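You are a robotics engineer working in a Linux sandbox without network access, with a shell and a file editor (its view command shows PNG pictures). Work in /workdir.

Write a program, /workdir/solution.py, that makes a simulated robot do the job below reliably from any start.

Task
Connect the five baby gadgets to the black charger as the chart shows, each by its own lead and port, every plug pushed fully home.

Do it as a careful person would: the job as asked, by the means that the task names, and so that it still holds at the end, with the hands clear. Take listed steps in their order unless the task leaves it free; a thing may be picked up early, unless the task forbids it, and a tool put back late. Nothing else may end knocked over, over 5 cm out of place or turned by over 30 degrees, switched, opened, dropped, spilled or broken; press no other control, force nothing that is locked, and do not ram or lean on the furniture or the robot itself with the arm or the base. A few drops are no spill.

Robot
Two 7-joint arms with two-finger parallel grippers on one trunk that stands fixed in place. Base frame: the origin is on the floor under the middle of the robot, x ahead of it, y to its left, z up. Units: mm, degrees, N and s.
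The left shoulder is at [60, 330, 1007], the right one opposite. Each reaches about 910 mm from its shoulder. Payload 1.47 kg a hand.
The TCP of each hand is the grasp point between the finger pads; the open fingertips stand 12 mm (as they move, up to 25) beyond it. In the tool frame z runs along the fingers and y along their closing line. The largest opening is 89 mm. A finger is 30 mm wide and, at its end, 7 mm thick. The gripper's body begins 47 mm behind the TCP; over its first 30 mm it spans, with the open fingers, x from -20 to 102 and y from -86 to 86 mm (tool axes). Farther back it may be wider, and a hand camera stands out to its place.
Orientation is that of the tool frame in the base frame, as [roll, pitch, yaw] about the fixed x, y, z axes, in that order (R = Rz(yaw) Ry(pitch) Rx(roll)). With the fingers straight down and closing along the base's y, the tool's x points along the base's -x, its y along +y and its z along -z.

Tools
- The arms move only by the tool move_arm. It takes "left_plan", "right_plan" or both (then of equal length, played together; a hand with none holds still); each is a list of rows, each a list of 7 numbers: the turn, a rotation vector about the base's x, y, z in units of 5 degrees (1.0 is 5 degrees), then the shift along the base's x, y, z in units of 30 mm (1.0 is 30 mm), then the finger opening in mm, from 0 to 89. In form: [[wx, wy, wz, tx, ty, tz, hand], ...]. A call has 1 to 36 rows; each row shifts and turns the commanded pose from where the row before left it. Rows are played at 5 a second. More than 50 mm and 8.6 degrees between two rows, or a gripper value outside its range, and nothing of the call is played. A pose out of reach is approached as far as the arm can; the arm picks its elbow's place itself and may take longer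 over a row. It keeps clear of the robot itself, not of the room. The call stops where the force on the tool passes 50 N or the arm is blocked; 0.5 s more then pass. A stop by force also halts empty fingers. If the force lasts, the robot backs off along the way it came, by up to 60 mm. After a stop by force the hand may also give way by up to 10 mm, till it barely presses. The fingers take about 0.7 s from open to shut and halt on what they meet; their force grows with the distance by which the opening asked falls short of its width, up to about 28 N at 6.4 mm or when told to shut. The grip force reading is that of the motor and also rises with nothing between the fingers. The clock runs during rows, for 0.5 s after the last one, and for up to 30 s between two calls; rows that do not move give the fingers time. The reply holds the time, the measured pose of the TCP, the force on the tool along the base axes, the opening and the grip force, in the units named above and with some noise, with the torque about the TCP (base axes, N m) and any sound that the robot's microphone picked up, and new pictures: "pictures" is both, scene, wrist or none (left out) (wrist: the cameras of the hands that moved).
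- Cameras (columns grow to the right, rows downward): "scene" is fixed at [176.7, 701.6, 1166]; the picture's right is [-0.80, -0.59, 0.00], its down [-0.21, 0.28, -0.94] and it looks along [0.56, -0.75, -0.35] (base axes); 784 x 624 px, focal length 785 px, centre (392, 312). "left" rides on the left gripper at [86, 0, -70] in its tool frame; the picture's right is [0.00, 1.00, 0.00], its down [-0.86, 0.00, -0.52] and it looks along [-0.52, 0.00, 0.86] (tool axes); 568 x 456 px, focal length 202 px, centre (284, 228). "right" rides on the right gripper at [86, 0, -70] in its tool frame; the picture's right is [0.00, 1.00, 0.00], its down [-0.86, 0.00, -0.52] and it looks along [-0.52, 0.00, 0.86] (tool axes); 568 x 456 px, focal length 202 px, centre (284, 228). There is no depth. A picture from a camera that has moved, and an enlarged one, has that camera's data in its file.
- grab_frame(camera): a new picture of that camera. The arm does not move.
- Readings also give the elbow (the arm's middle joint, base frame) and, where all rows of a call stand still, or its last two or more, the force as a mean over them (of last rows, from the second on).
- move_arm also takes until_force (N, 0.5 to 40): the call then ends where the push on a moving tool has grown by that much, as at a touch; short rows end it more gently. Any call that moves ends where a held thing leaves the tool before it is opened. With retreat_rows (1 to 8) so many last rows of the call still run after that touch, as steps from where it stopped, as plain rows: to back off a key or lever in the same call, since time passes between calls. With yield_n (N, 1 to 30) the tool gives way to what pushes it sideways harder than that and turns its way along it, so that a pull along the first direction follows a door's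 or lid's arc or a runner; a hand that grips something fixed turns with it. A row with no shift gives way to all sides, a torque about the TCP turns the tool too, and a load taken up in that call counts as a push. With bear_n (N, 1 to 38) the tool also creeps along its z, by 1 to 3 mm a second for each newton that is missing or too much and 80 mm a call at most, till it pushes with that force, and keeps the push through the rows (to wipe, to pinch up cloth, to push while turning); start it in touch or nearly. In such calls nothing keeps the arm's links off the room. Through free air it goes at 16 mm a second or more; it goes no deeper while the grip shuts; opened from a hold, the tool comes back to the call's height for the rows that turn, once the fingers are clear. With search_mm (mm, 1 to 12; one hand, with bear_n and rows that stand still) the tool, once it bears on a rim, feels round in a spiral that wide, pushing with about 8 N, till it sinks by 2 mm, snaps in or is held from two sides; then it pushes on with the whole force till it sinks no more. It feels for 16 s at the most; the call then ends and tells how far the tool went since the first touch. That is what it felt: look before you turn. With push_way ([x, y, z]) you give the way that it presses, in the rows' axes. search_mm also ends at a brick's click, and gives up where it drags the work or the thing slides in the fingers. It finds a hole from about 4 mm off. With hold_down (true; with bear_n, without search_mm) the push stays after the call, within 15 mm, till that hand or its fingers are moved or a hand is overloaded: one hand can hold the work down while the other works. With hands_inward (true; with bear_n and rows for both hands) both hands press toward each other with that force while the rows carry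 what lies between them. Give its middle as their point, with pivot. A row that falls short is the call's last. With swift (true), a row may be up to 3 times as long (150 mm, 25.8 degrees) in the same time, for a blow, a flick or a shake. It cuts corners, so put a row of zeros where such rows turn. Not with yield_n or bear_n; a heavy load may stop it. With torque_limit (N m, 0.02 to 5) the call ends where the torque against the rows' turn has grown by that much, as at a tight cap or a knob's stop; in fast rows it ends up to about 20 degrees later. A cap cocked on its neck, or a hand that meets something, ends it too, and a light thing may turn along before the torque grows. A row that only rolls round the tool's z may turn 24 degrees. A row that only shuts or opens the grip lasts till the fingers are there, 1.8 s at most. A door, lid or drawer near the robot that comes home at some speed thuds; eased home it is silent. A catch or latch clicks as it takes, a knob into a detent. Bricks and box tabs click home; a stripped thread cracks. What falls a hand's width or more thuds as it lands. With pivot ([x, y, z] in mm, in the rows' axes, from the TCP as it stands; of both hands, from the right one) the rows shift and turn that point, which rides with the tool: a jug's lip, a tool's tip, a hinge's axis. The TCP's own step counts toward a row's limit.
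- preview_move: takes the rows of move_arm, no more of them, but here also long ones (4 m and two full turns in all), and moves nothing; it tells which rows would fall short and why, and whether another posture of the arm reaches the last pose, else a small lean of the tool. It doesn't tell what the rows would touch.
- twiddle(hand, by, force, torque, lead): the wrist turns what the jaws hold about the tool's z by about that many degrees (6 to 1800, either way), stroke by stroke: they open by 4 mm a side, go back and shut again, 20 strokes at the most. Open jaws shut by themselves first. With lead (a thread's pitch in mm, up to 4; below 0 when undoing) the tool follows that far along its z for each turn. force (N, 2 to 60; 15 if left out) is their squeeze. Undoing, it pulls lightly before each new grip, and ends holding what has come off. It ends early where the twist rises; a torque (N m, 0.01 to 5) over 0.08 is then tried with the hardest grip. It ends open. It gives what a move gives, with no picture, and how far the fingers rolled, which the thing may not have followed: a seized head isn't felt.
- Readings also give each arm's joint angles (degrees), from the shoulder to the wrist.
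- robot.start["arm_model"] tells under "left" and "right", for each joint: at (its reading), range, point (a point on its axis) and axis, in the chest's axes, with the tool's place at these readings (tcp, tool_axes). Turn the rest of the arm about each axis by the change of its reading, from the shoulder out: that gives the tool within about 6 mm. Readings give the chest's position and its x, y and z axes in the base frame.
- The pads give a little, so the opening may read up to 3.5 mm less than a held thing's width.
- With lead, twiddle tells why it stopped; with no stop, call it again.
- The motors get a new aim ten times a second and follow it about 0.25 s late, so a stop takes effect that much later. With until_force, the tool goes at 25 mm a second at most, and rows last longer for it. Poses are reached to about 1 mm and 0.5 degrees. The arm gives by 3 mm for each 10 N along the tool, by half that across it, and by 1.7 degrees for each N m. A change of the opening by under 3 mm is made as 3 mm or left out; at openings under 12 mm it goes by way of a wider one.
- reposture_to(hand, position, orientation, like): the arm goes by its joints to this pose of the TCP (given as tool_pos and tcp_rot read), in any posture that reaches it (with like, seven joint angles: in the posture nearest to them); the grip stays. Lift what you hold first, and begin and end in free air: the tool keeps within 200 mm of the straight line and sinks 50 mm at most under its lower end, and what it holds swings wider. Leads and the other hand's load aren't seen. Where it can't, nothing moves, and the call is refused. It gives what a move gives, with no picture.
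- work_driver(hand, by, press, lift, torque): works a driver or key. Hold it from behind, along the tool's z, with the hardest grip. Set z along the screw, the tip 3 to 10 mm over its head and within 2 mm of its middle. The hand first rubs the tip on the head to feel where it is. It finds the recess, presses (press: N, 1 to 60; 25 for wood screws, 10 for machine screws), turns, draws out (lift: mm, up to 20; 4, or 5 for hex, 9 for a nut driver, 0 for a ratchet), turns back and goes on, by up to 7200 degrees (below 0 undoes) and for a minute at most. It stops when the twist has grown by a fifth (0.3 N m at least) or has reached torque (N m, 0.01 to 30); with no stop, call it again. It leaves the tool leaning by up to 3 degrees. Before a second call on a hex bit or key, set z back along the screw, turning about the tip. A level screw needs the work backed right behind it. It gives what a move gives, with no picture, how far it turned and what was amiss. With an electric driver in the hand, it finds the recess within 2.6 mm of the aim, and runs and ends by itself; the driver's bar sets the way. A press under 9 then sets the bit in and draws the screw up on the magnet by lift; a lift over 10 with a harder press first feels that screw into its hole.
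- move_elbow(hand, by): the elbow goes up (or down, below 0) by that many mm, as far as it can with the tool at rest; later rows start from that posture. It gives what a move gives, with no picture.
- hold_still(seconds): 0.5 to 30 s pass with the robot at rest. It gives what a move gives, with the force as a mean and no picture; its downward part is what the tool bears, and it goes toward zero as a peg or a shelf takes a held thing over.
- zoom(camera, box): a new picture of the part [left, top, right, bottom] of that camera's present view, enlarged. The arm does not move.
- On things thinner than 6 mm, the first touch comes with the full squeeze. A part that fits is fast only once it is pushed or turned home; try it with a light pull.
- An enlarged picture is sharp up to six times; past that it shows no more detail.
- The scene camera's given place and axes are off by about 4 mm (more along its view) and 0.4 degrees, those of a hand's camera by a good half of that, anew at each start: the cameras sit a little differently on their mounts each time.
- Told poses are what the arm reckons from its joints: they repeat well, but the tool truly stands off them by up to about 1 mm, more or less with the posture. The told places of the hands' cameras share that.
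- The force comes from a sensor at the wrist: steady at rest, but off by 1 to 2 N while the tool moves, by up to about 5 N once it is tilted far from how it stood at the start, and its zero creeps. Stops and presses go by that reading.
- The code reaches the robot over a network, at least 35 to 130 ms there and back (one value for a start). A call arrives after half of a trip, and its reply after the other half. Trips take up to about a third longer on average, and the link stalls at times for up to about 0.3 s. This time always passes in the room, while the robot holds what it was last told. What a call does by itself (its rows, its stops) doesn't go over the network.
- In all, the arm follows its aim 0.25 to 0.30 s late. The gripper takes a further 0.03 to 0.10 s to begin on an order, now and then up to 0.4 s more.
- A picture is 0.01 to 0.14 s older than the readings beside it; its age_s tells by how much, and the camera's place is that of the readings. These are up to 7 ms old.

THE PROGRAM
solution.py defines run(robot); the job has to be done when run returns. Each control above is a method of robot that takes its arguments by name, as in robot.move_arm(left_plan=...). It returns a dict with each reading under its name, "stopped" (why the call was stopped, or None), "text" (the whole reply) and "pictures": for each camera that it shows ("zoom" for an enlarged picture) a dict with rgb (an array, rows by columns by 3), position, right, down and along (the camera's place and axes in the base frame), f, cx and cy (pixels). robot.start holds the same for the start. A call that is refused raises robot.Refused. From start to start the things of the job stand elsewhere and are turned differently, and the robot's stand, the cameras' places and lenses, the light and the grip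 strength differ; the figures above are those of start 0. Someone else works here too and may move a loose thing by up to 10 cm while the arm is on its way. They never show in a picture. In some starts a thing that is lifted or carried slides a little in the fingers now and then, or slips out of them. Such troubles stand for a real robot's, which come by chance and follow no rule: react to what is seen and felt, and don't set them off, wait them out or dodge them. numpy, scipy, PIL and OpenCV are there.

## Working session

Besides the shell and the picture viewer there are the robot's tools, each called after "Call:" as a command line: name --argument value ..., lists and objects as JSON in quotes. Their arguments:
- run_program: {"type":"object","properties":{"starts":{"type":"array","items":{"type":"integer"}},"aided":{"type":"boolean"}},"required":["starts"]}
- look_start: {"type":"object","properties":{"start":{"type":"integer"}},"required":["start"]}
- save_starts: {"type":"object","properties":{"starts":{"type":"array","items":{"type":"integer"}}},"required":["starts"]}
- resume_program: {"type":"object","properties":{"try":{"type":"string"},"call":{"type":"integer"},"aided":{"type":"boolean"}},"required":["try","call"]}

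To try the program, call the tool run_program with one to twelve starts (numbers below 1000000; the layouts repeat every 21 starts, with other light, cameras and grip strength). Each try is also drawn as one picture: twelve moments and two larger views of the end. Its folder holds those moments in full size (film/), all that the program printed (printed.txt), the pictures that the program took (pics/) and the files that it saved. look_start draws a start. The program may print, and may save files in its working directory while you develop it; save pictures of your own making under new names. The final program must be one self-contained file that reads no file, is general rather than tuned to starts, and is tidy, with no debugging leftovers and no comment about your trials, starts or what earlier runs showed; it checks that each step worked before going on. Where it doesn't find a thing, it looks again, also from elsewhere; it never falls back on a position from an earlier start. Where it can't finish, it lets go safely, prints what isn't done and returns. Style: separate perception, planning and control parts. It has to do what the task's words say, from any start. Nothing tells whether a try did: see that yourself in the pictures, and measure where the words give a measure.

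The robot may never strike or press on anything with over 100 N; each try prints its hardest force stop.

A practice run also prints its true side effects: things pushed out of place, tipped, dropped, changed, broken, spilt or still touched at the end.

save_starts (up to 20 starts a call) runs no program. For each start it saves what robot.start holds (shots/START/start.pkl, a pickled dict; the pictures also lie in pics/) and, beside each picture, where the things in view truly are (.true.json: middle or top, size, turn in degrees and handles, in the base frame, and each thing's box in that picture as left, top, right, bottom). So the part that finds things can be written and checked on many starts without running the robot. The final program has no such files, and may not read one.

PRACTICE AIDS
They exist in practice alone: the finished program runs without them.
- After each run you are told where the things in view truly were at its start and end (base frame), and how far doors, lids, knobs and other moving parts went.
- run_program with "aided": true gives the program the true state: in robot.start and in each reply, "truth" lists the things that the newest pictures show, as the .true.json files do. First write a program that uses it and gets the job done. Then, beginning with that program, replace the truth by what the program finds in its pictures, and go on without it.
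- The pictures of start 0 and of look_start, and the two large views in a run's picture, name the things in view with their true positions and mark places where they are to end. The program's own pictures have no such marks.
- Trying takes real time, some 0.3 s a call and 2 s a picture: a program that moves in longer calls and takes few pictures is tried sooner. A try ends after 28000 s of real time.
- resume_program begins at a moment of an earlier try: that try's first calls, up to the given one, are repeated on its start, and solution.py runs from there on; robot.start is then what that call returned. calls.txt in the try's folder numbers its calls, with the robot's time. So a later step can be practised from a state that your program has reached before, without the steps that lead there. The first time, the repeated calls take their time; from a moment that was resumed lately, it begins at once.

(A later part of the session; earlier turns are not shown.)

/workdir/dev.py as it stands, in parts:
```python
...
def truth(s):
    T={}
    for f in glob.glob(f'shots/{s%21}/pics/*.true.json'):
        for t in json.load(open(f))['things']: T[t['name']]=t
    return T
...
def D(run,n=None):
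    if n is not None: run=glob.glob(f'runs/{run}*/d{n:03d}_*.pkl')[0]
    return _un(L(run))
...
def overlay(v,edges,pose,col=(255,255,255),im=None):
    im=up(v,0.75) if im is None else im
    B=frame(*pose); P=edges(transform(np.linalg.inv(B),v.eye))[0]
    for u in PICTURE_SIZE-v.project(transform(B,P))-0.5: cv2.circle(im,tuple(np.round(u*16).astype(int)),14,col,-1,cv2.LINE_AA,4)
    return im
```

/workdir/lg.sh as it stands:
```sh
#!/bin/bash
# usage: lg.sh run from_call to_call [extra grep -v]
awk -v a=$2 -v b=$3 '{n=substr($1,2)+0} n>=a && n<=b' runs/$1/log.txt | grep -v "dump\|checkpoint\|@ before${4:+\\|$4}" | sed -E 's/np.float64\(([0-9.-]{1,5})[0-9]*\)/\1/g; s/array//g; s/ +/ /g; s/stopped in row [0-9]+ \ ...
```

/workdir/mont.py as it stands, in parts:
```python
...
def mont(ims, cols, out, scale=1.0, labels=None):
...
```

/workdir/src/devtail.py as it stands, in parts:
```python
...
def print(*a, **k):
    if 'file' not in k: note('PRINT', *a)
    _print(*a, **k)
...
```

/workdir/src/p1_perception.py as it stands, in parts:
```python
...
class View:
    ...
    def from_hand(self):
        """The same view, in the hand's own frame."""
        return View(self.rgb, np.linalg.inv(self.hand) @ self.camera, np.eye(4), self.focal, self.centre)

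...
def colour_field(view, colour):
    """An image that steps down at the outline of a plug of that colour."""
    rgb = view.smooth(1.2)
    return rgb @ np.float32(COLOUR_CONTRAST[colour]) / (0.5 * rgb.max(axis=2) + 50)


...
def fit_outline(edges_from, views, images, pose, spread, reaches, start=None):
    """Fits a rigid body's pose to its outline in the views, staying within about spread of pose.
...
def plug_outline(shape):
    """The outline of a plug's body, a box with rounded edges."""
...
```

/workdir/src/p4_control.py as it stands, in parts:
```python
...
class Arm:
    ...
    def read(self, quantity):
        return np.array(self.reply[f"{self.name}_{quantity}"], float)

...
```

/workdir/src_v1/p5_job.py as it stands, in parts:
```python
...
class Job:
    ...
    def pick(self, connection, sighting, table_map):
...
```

```bash
cd /workdir && cat > inits.py <<'E'
exec(open('dev.py').read())
import ast,os
for s in (0,4,5,12,13,19):
    T=truth(s); st=ast.literal_eval(open(f'runs/012_start{s}/states.txt').readline().split(' ',1)[1])
    so=st['sockets']; face=so[0][0][0]; row=[]
    for c,z,i,j,_,_ in st['conn']:
        if z=='small': continue
        Lp,Sp=T[f'large {c} plug'],T[f'small {c} plug']
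        row.append(f"{c[0]} d{face-Lp['centre'][0]:3.0f},{face-Sp['centre'][0]:3.0f} L{Lp['centre'][1]:4.0f}>{so[i][0][1]:4.0f} S{Sp['centre'][1]:4.0f}>{so[j][0][1]:4.0f}")
    print(f'{s:2d}',' |'.join(row))
print()
for s in range(21):
    T=truth(s); row=[]
    for c in ('yellow','blue','green','red','purple'):
        Lp,Sp=T[f'large {c} plug'],T[f'small {c} plug']
        row.append(f"{c[0]} {Lp['centre'][0]:3.0f},{Lp['centre'][1]:4.0f} {Sp['centre'][0]:3.0f},{Sp['centre'][1]:4.0f} {np.hypot(*np.subtract(Lp['centre'],Sp['centre'])[:2]):3.0f}")
    print(f'{s:2d}',' |'.join(row))
E
python inits.py
```

```text
 0 y d 61, 71 L  71> 156 S 365> 248 |b d 96,144 L -93> 118 S 329> 356 |g d165,190 L 207>  80 S-214>-195 |r d 61,109 L -17>  42 S-308> -85 |p d181,174 L 148>   3 S-296>-307
 4 y d 44, 62 L  24> 100 S 317> 201 |b d 92, 70 L-238>  62 S 187> 310 |g d162,136 L 173>  24 S-250>-243 |r d 46, 58 L -43> -14 S-338>-142 |p d163,147 L  19> -52 S-425>-356
 5 y d 44,136 L  31> 156 S 310> 262 |b d112, 74 L -61> 118 S 362> 372 |g d 92,110 L 265>  80 S-158>-194 |r d 50,108 L -17>  42 S-304> -85 |p d161,180 L 129>   4 S-314>-305
12 y d 67, 37 L   7> 108 S 299> 202 |b d 85,117 L-155>  70 S 269> 315 |g d128, 96 L 154>  32 S-268>-243 |r d 51, 96 L -83>  -6 S-375>-134 |p d167,136 L  91> -44 S-352>-352
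13 y d 85,134 L  26> 112 S 315> 202 |b d 90, 79 L-196>  74 S 229> 323 |g d 71,133 L 134>  35 S-283>-245 |r d 53, 88 L -78>  -3 S-372>-139 |p d174,176 L  89> -41 S-355>-352
19 y d 48,141 L  15> 107 S 294> 201 |b d 88, 83 L-222>  69 S 202> 316 |g d129,124 L 209>  31 S-215>-244 |r d 40, 98 L -72>  -7 S-362>-135 |p d161,182 L  85> -45 S-358>-355

 0 y 679,  71 669, 365 294 |b 644, -93 596, 329 425 |g 575, 207 550,-214 422 |r 679, -17 631,-308 295 |p 559, 148 566,-296 444
 1 y 684,  91 648, 383 294 |b 646,-142 595, 278 423 |g 632, 257 592,-165 424 |r 684,  28 612,-251 288 |p 577, 106 575,-337 443
 2 y 627,  39 596, 331 294 |b 599,-165 594, 260 425 |g 571, 122 563,-302 424 |r 627, -88 623,-383 295 |p 529,  65 554,-378 444
 3 y 643,  66 606, 358 294 |b 594,-137 634, 286 425 |g 558, 210 585,-212 423 |r 635, -13 605,-306 295 |p 532,  26 529,-417 443
 4 y 644,  24 626, 317 294 |b 596,-238 618, 187 426 |g 526, 173 552,-250 424 |r 642, -43 630,-338 295 |p 525,  19 541,-425 444
 5 y 645,  31 553, 310 294 |b 577, -61 615, 362 425 |g 597, 265 579,-158 423 |r 639, -17 581,-304 293 |p 528, 129 509,-314 443
 6 y 640,  46 620, 339 294 |b 606,-144 574, 280 425 |g 527, 156 555,-267 424 |r 627, -65 622,-360 295 |p 582,   6 574,-437 443
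 7 y 679,  51 652, 343 293 |b 660,-149 627, 275 425 |g 564, 161 613,-260 424 |r 687, -44 681,-340 296 |p 560,  27 626,-412 444
 8 y 624,  11 633, 305 294 |b 600,-185 582, 239 424 |g 619, 136 581,-286 424 |r 624, -64 609,-359 295 |p 523, 112 525,-331 443
 9 y 671, 121 666, 414 293 |b 631,-108 653, 316 425 |g 610, 241 621,-183 424 |r 682,  -5 661,-299 295 |p 572,  75 609,-367 444
10 y 638,  34 600, 325 293 |b 594,-177 620, 247 425 |g 571, 187 546,-236 424 |r 640, -65 618,-360 296 |p 583,  29 539,-413 444
11 y 637, 120 615, 413 294 |b 608,-229 605, 196 425 |g 531, 275 579,-145 423 |r 626, -63 626,-359 296 |p 513,  69 583,-369 444
12 y 625,   7 655, 299 294 |b 607,-155 575, 269 425 |g 564, 154 596,-268 423 |r 641, -83 596,-375 295 |p 525,  91 556,-352 444
13 y 605,  26 556, 315 293 |b 600,-196 611, 229 425 |g 619, 134 557,-283 422 |r 637, -78 602,-372 296 |p 516,  89 514,-355 444
14 y 630, 176 603, 469 294 |b 589, -71 556, 353 425 |g 533, 266 589,-154 424 |r 625,  14 654,-279 294 |p 517, 174 508,-270 444
15 y 632, 135 622, 429 294 |b 603, -42 587, 383 425 |g 515, 305 559,-116 423 |r 622,  66 609,-229 295 |p 509, 196 554,-245 443
16 y 625,  53 635, 347 294 |b 576,-132 564, 292 424 |g 539, 211 598,-199 414 |r 628, -95 637,-390 295 |p 519,  36 525,-408 444
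17 y 628, 113 599, 405 293 |b 585,-110 570, 315 425 |g 546, 213 590,-207 422 |r 628, -32 616,-327 295 |p 526, 103 579,-337 443
18 y 646,  81 650, 375 294 |b 574,-164 606, 255 420 |g 576, 162 598,-257 420 |r 636, -70 566,-357 295 |p 512,  89 518,-355 444
19 y 641,  15 548, 294 294 |b 601,-222 606, 202 424 |g 560, 209 565,-215 424 |r 649, -72 591,-362 296 |p 528,  85 507,-358 443
20 y 622,  12 633, 305 293 |b 596,-211 614, 214 425 |g 566, 129 562,-294 423 |r 625, -76 635,-372 296 |p 508,  79 547,-363 444
```

```bash
cd /workdir && ./lg.sh 012_start19 539 590 "order\|peck\|rehear" | cut -c1-220; sed -n 570,583p runs/012_start19/calls.txt; ./lg.sh 012_start5 655 670 "order\|peck\|rehear" | cut -c1-220;  ./lg.sh 012_start5 56 72 "order\|peck\|rehear" | cut -c1-220; ./lg.sh 012_start13 84 86 | cut -c1-220
```

```text
[539 989s] pick small blue plug left 0 (-60, 30) 
[541 993s] fits 0.63 s1 [583.7, 169.7, 746.8, 58.2, -0.7, 2.1] 0.62 l1 [582.9, 167.0, 748.7, 58.3, -0.9, 2.9]
[543 995s] fits 0.45 l1 [582.8, 166.4, 749.0, 59.3, -2.9, 1.6] 0.43 s1 [583.2, 167.4, 749.6, 58.9, -1.5, 1.6]
[546 1000s] touch True -0.19 [-0.4 -0.4 0. ] ([577.5, 157.6, 767.2, 59.3, 12. , -0. ]), opening=24.0, sweep=76, lo=0.0, cost=9.500)
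[549 1006s] sweep False [0. 0. 0.3 0. 0. 0. ] [-0.7 -0.2 -0.4]
[556 1015s] survey ly[611, 10, -19]21 lr[664, 29, -178]22 lg[522, 86, 82]17 sb[580, 120, 71]15 lp[677, -23, -64]13
[557 1015s] pick small blue plug left 0 (30, -30) 
[559 1019s] fits 0.56 l0 [581.1, 126.5, 745.3, 66.2, -0.6, 1.2] 0.47 l1 [579.1, 122.3, 749.0, 76.6, -1.7, 12.0]
[561 1020s] fits 0.44 s0 [580.6, 124.6, 747.8, 72.5, 0.5, 10.4] 0.39 l0 [581.5, 127.7, 743.7, 66.9, -0.8, -1.1]
[564 1025s] touch True 0.61 [-0.6 -0.6 -0.1] ([577.5, 114.7, 767.2, 72.5, 12. , 0. ]), opening=26.0, sweep=0, lo=26.0, cost=13.0)
[567 1028s] wide fit [6.4 -0.9 -22.7 -0.2 -11.9 9.4] 0.31 [5.1 -0.7 -25.7 0.4 -28.1 9.6] 0.43
[567 1028s] held 15.0 was [6.2 0.2 -22.9 -2.1 -12.2 10.1] is [5.1 -0.7 -25.7 0.4 -28.1 9.6] 0.43
[578 1044s] survey ly[616, 5, -24]22 lr[668, 27, 37]23 lg[524, 86, 84]17 sb[615, 104, 42]17 lp[677, -23, 107]14
[581 1050s] short right [657.1 -22.8 792.5 -90. 0. 35. ] [650.3 -21.7 800.4 -89.6 1.5 35.1] None [-22.5 -7.7 20. ] [4.9 41.7 29.5 100.1 -80.8 33. 0.5]
[581 1050s] PRINT large purple plug: the right hand did not get where it should
[582 1052s] short right [618.3 -21.7 909.9 -89.6 5. 0. ] [626.6 -23.9 900.6 -89.5 4.1 0.2] None [0.4 0.2 -0.2] [2.6 48.2 45.3 69.1 -36.4 78.2 -43.9]
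[582 1052s] Traceback (most recent call last):
570 1036.7 s move_arm
571 1038.4 s move_arm
572 1039.6 s move_arm
573 1041.0 s move_arm
574 1043.8 s move_arm
575 1043.9 s zoom
576 1043.9 s zoom
577 1044.0 s zoom
578 1044.0 s zoom
579 1045.5 s move_arm
580 1045.5 s preview_move
581 1050.5 s move_arm
582 1052.5 s move_arm
[668 1282s] PRINT large blue plug: it did not go into its socket
[669 1283s] short left [614.9 95.6 909.3 288.7 5. 0. ] [605.8 95.9 910.5 288.9 5.5 -0.2] None [0.1 -0.4 -0.7] [56.7 30.9 -43.4 94.3 28.8 62. 113.4]
[669 1283s] Traceback (most recent call last):
[56 68s] pick large yellow plug left 360 (-30, 15) 
[59 78s] fits 0.88 l0 [644.4, 30.1, 745.7, 282.5, -0.3, -0.2] 0.54 s0 [643.9, 31.0, 747.2, 270.7, 0.1, -4.8]
[61 79s] fits 0.89 l0 [644.2, 30.3, 746.2, 282.5, -1.5, 0.1] 0.52 s0 [643.9, 31.1, 747.1, 271.4, -1.3, -3.3]
[64 84s] touch True 0.53 [0. 0.2 0.2] ([637.9, 36.2, 769.2, 282.5, 4. , 12. ]), opening=31.24, sweep=0, lo=31.24, cost=6.0)
[67 86s] held 19.3 was [5.8 0.3 -24.8 1. -5.7 -11.8] is [5.9 -0.5 -24.9 0.8 -5.5 -10.8] 0.56
[69 88s] carry stopped [631.3 45.4 791.7 282.5 4. 12. ] [-0.1 0.3 -0.4] 0.0 the held thing left the tool; the commanded pose is now the measured one
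[71 90s] PRINT large yellow plug: it slipped out of the fingers
[84 129s] short left [640.4 373.7 968.6 0. -5. 0. ] [640.6 278.8 967.9 0.7 -5. 0.8] None [-0.5 0.3 0. ] [-171.3 -26.8 175.3 80.1 1.8 78.3 -175.3]
[85 133s] reposture left [-27. 29.5 31. 80.1 -14.8 79.5 -175.1] 132.7
[86 133s] pick large blue plug right 0 (15, 0) 
```

```bash
cd /workdir && cat > pa.py <<'E'
import re,sys,glob,ast
import numpy as np
def parse(x): return {m[0]:np.array(ast.literal_eval(m[1])) for m in re.findall(r'(\w\w)(\[[^\]]*\])',x)}
for run in sorted(glob.glob(f'runs/{sys.argv[1]}*')):
    st=ast.literal_eval(open(run+'/states.txt').readline().split(' ',1)[1]); so=st['sockets']
    seat={z[0]+c[0]:np.array(so[i][0][:2]) for c,z,i,j,_,_ in st['conn']}
    prev=None;pick=None;ok=False
    for l in open(run+'/log.txt'):
        x=l.split('] ',1)[-1]
        if x.startswith('survey'):
            cur=parse(x)
            if prev and ok and pick:
                o={'l':'s','s':'l'}[pick[0]]+pick[1]
                if o in prev and o in cur and pick in prev:
                    s=seat[pick]; f=lambda p:f"({s[0]-p[0]:4.0f},{p[1]-s[1]:5.0f},{p[2]:4.0f})"
                    print(run[9:],pick,'from',f(prev[pick]),'partner',f(prev[o]),'->',f(cur[o]),'len',round(np.linalg.norm(prev[o][:2]-prev[pick][:2])))
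            prev=cur;ok=False;pick=None
        elif x.startswith('pick '): w=x.split(); pick=w[1][0]+w[2][0]
        elif x.strip().startswith('push') and ' True ' in x: ok=True
E
python pa.py 012
```

```text
start0 ly from (  59,  -86, -86) partner (  69,  209,  91) -> (  80,  210,  60) len 295
start0 lg from ( 164,  125,  98) partner ( 191, -297, -97) -> ( 192, -305,-100) len 423
start0 sb from ( 144,    7,  99) partner (  81, -374, -78) -> (  94, -319, -67) len 386
start0 sp from ( 171,   12, -87) partner ( 163,  454,  88) -> ( 172,  360,  89) len 442
start12 sr from (  93, -240,-103) partner (  48,   50,  83) -> (  35,  124,  21) len 293
start13 sr from (  89, -234, -95) partner (  53,   59,  81) -> (  43,  152,  33) len 295
start19 sr from (  99, -226,-103) partner (  40,   64,  79) -> (  24,  121,  20) len 296
start19 lp from ( 161,  128,  87) partner ( 184, -313, -94) -> (  11,   24, 102) len 442
start19 lb from (  86, -272, -88) partner ( 100,  149,  82) -> (  99,  146,  80) len 421
start19 sg from ( 124,   30, -90) partner ( 127,  453,  91) -> ( 133,  346,  82) len 423
start19 sy from ( 118,   82,  90) partner (  66, -188, -40) -> (  70, -183, -43) len 275
start4 sr from (  58, -196, -92) partner (  46,  100,  84) -> (  27,  137,  18) len 296
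start4 sp from ( 150,  -70, -88) partner ( 166,  373,  90) -> ( 167,  356,  92) len 443
start4 sy from (  62,  126,  87) partner (  47, -166, -85) -> (  62, -179, -50) len 292
start4 sb from ( 112, -267,  91) partner (  76, -679,-110) -> ( 102, -356, -77) len 414
start5 sr from ( 108, -220, -97) partner (  50,   67,  69) -> (  24,   96,   0) len 293
start5 sy from ( 176,   76, 122) partner ( 137, -172, -74) -> ( 141, -176, -66) len 251
```

```bash
cd /workdir && grep -h "wide fit\|regrip" runs/012_*/log.txt | sed -E 's/ +/ /g; s/\[ /[/g' | cut -c1-140 | head -30; echo; python - <<'E'
import re,glob
import numpy as np
for run in sorted(glob.glob('/workdir/runs/012_*')):
    k=0
    for l in open(run+'/log.txt'):
        if ' pick ' in l: k=0; cur=l.split('pick ')[1][:13]
        if ' regrip' in l: k=0
        if ' held ' in l and 'was' in l:
            k+=1
            a,b=[np.array(m.split(),float) for m in re.findall(r'\[([^\]]*)\]',l)[1:3]]
            if k==2 and (np.abs(a-b)[[0,2]].max()>0.7 or abs(a-b)[4]>1.5): print(run[-7:],l.split()[0],cur,l.split()[3],(b-a).round(1),l.split()[-1])
E
```

```text
[103 161s] wide fit [6. 0.1 -23.4 -0.9 -4.8 8. ] 0.45 [10.9 0.1 -28.5 -0.3 1.5 6.5] 0.65
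[103 161s] regrip 9.82
[214 366s] wide fit [5.2 0.4 -21.1 -0.1 -6. -0.1] 0.48 [2. 0.1 -17.6 0. -10.4 -0.1] 0.62
[214 366s] regrip -0.04
[118 206s] wide fit [5.6 0.3 -20.2 -0.1 -4.6 -0. ] 0.44 [1.8 0. -16.4 -0. -6.9 -0.1] 0.63
[162 301s] wide fit [5.9 -0.3 -20.9 -0. -4.2 0. ] 0.42 [18.4 -0. -25.4 -0. -15.7 0. ] 0.73
[367 753s] wide fit [5.1 -0.3 -20.3 0.1 -3.7 0. ] 0.46 [9.7 -0.8 -17.4 0.2 -17.7 0.1] 0.66
[495 944s] wide fit [6.9 0.1 -24.3 -0.1 -12.9 -0.3] 0.46 [8.9 0.5 -22.9 -0. -54.5 -0.7] 0.6
[495 944s] regrip 9.02
[499 949s] wide fit [3.9 0.2 -21.4 0. -55.2 -0.1] 0.49 [-4.4 -0.1 -18.6 0. -76.4 -0. ] 0.71
[567 1028s] wide fit [6.4 -0.9 -22.7 -0.2 -11.9 9.4] 0.31 [5.1 -0.7 -25.7 0.4 -28.1 9.6] 0.43
[627 1036s] wide fit [6.6 -0.3 -19.6 -0. -11.2 -0.1] 0.46 [2.8 -0.3 -17.3 -0.2 -7.8 0. ] 0.61
[649 1067s] wide fit [4.9 0.4 -25.5 0.3 -3.1 12.2] 0.45 [8. -0.1 -29.3 -0.1 2.1 11.9] 0.54

_start4 [627 large purple  18.1 [-3.7 -0.5  2.3 -0.2  2.8  0.4] 0.61
```

```bash
cd /workdir && python - <<'E'
exec(open('dev.py').read())
import re
ims=[];lb=[]
for run,call in (('012_start0',103),('012_start12',214),('012_start13',118),('012_start4',627),('012_start4',649),('012_start13',162)):
    n=[int(l.split('dump')[1].split()[0]) for l in open(f'runs/{run}/log.txt') if l.startswith(f'[{call} ') and 'dump' in l and 'held' in l][0]
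    d=D(run,n); v=d['view'].from_hand()
    im=overlay(v,plug_outline(d['shape']),d['was']*(1,0,1,0,1,1)); im=overlay(v,plug_outline(d['shape']),d['pose'],(0,0,0),im)
    ims.append(im[40:,90:-90]); lb.append(f'{run[-2:]} {call}')
mont(ims,3,'v/a.png',1.2,lb)
E
```

```text
(no output)
```

View /workdir/v/a.png

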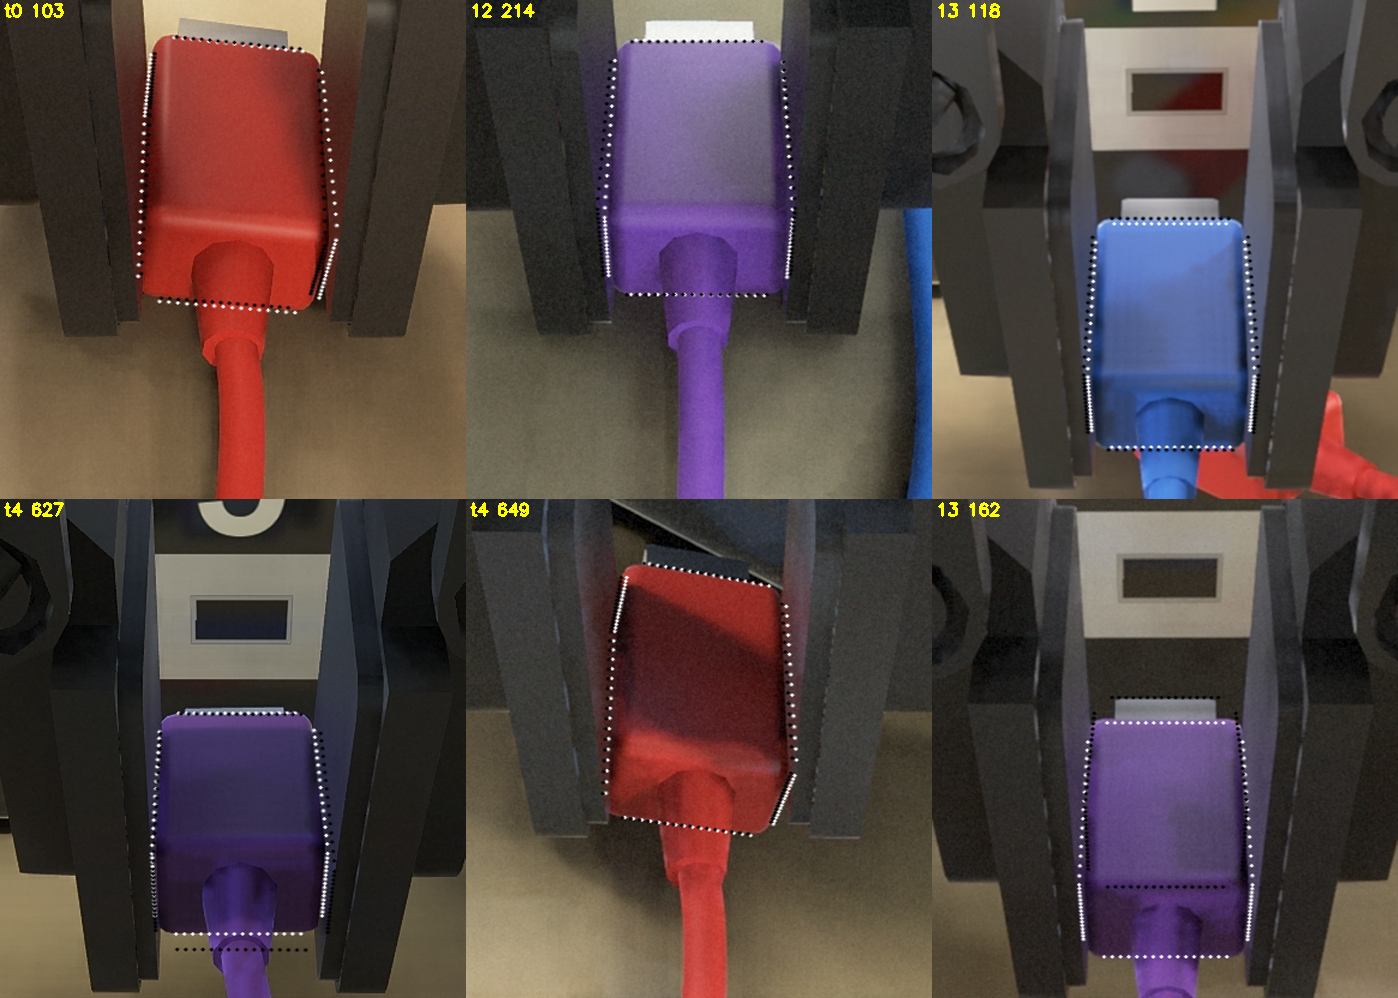

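```bash
cd /workdir && cp -r src src_v2 && cat > t_held.py <<'E'
exec(open('dev.py').read())
import re
def held_outline(shape):
    whole = plug_outline(shape)
    def edges_from(eye):
        points, tangents, outward = whole(eye)
        keep = (np.abs(tangents[:, 1]) > 0.9) & ((points[:, 0] > 0) | (np.abs(points[:, 1]) > 3.6))
        return points[keep], tangents[keep], outward[keep]
    return edges_from
def fit2(view,colour,shape,expected,square):
    return fit_outline(held_outline(shape),[view.from_hand()],[colour_field(view,colour)],expected,(1,0.05,1,0.1,2,1 if square else 6),(3,1.5,1,0.7))
for run in sorted(glob.glob('runs/012_*')):
    k=0
    for l in open(run+'/log.txt'):
        if ' pick ' in l or 'regrip' in l: k=0
        if 'dump' in l and 'held' in l:
            k+=1
            if k>2: continue
            d=D(run[5:],int(l.split('dump')[1].split()[0])); sq=d['width']-d['shape'].width<0.3
            e=(d['was'] if k==1 else p)*(1,0,1,0,1,not sq)
            p,s=fit2(d['view'],d['colour'],d['shape'],e,sq)
            c=(p-e)[[0,2,4,5]]
            if s<0.6 or abs(c[:2]).max()>0.45 or abs(c[2])>1.5: print(run[-7:],l.split()[0],k,d['shape'].size[0],d['colour'],d['width'],c.round(1),round(s,2))
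E
python t_held.py
```

```text
_start0 [248 2 l purple 17.9 [-0.5  0.3  2.3 -0. ] 0.97
start13 [345 1 l blue 18.0 [-0.5 -0.4  0.3 -0. ] 0.97
start13 [499 1 s yellow 13.9 [0.7 0.4 2.2 0. ] 0.94
start19 [231 1 l blue 17.8 [0.4 0.5 0.4 0.1] 0.99
start19 [237 2 l blue 17.8 [-0.   0.9  2.8  0. ] 0.96
start19 [301 1 l green 17.8 [-0.7 -0.4  0.9 -0.1] 0.98
start19 [567 1 s blue 15.0 [ 0.6  0.7  0.6 -3.7] 0.23
_start4 [74 1 s red 14.4 [0.6 0.6 0.1 0.9] 0.99
_start4 [518 1 l purple 18.1 [-0.5 -0.4  0.1  0. ] 0.98
_start4 [621 1 l purple 18.1 [-0.2 -0.5 -1.3 -0.2] 0.96
```

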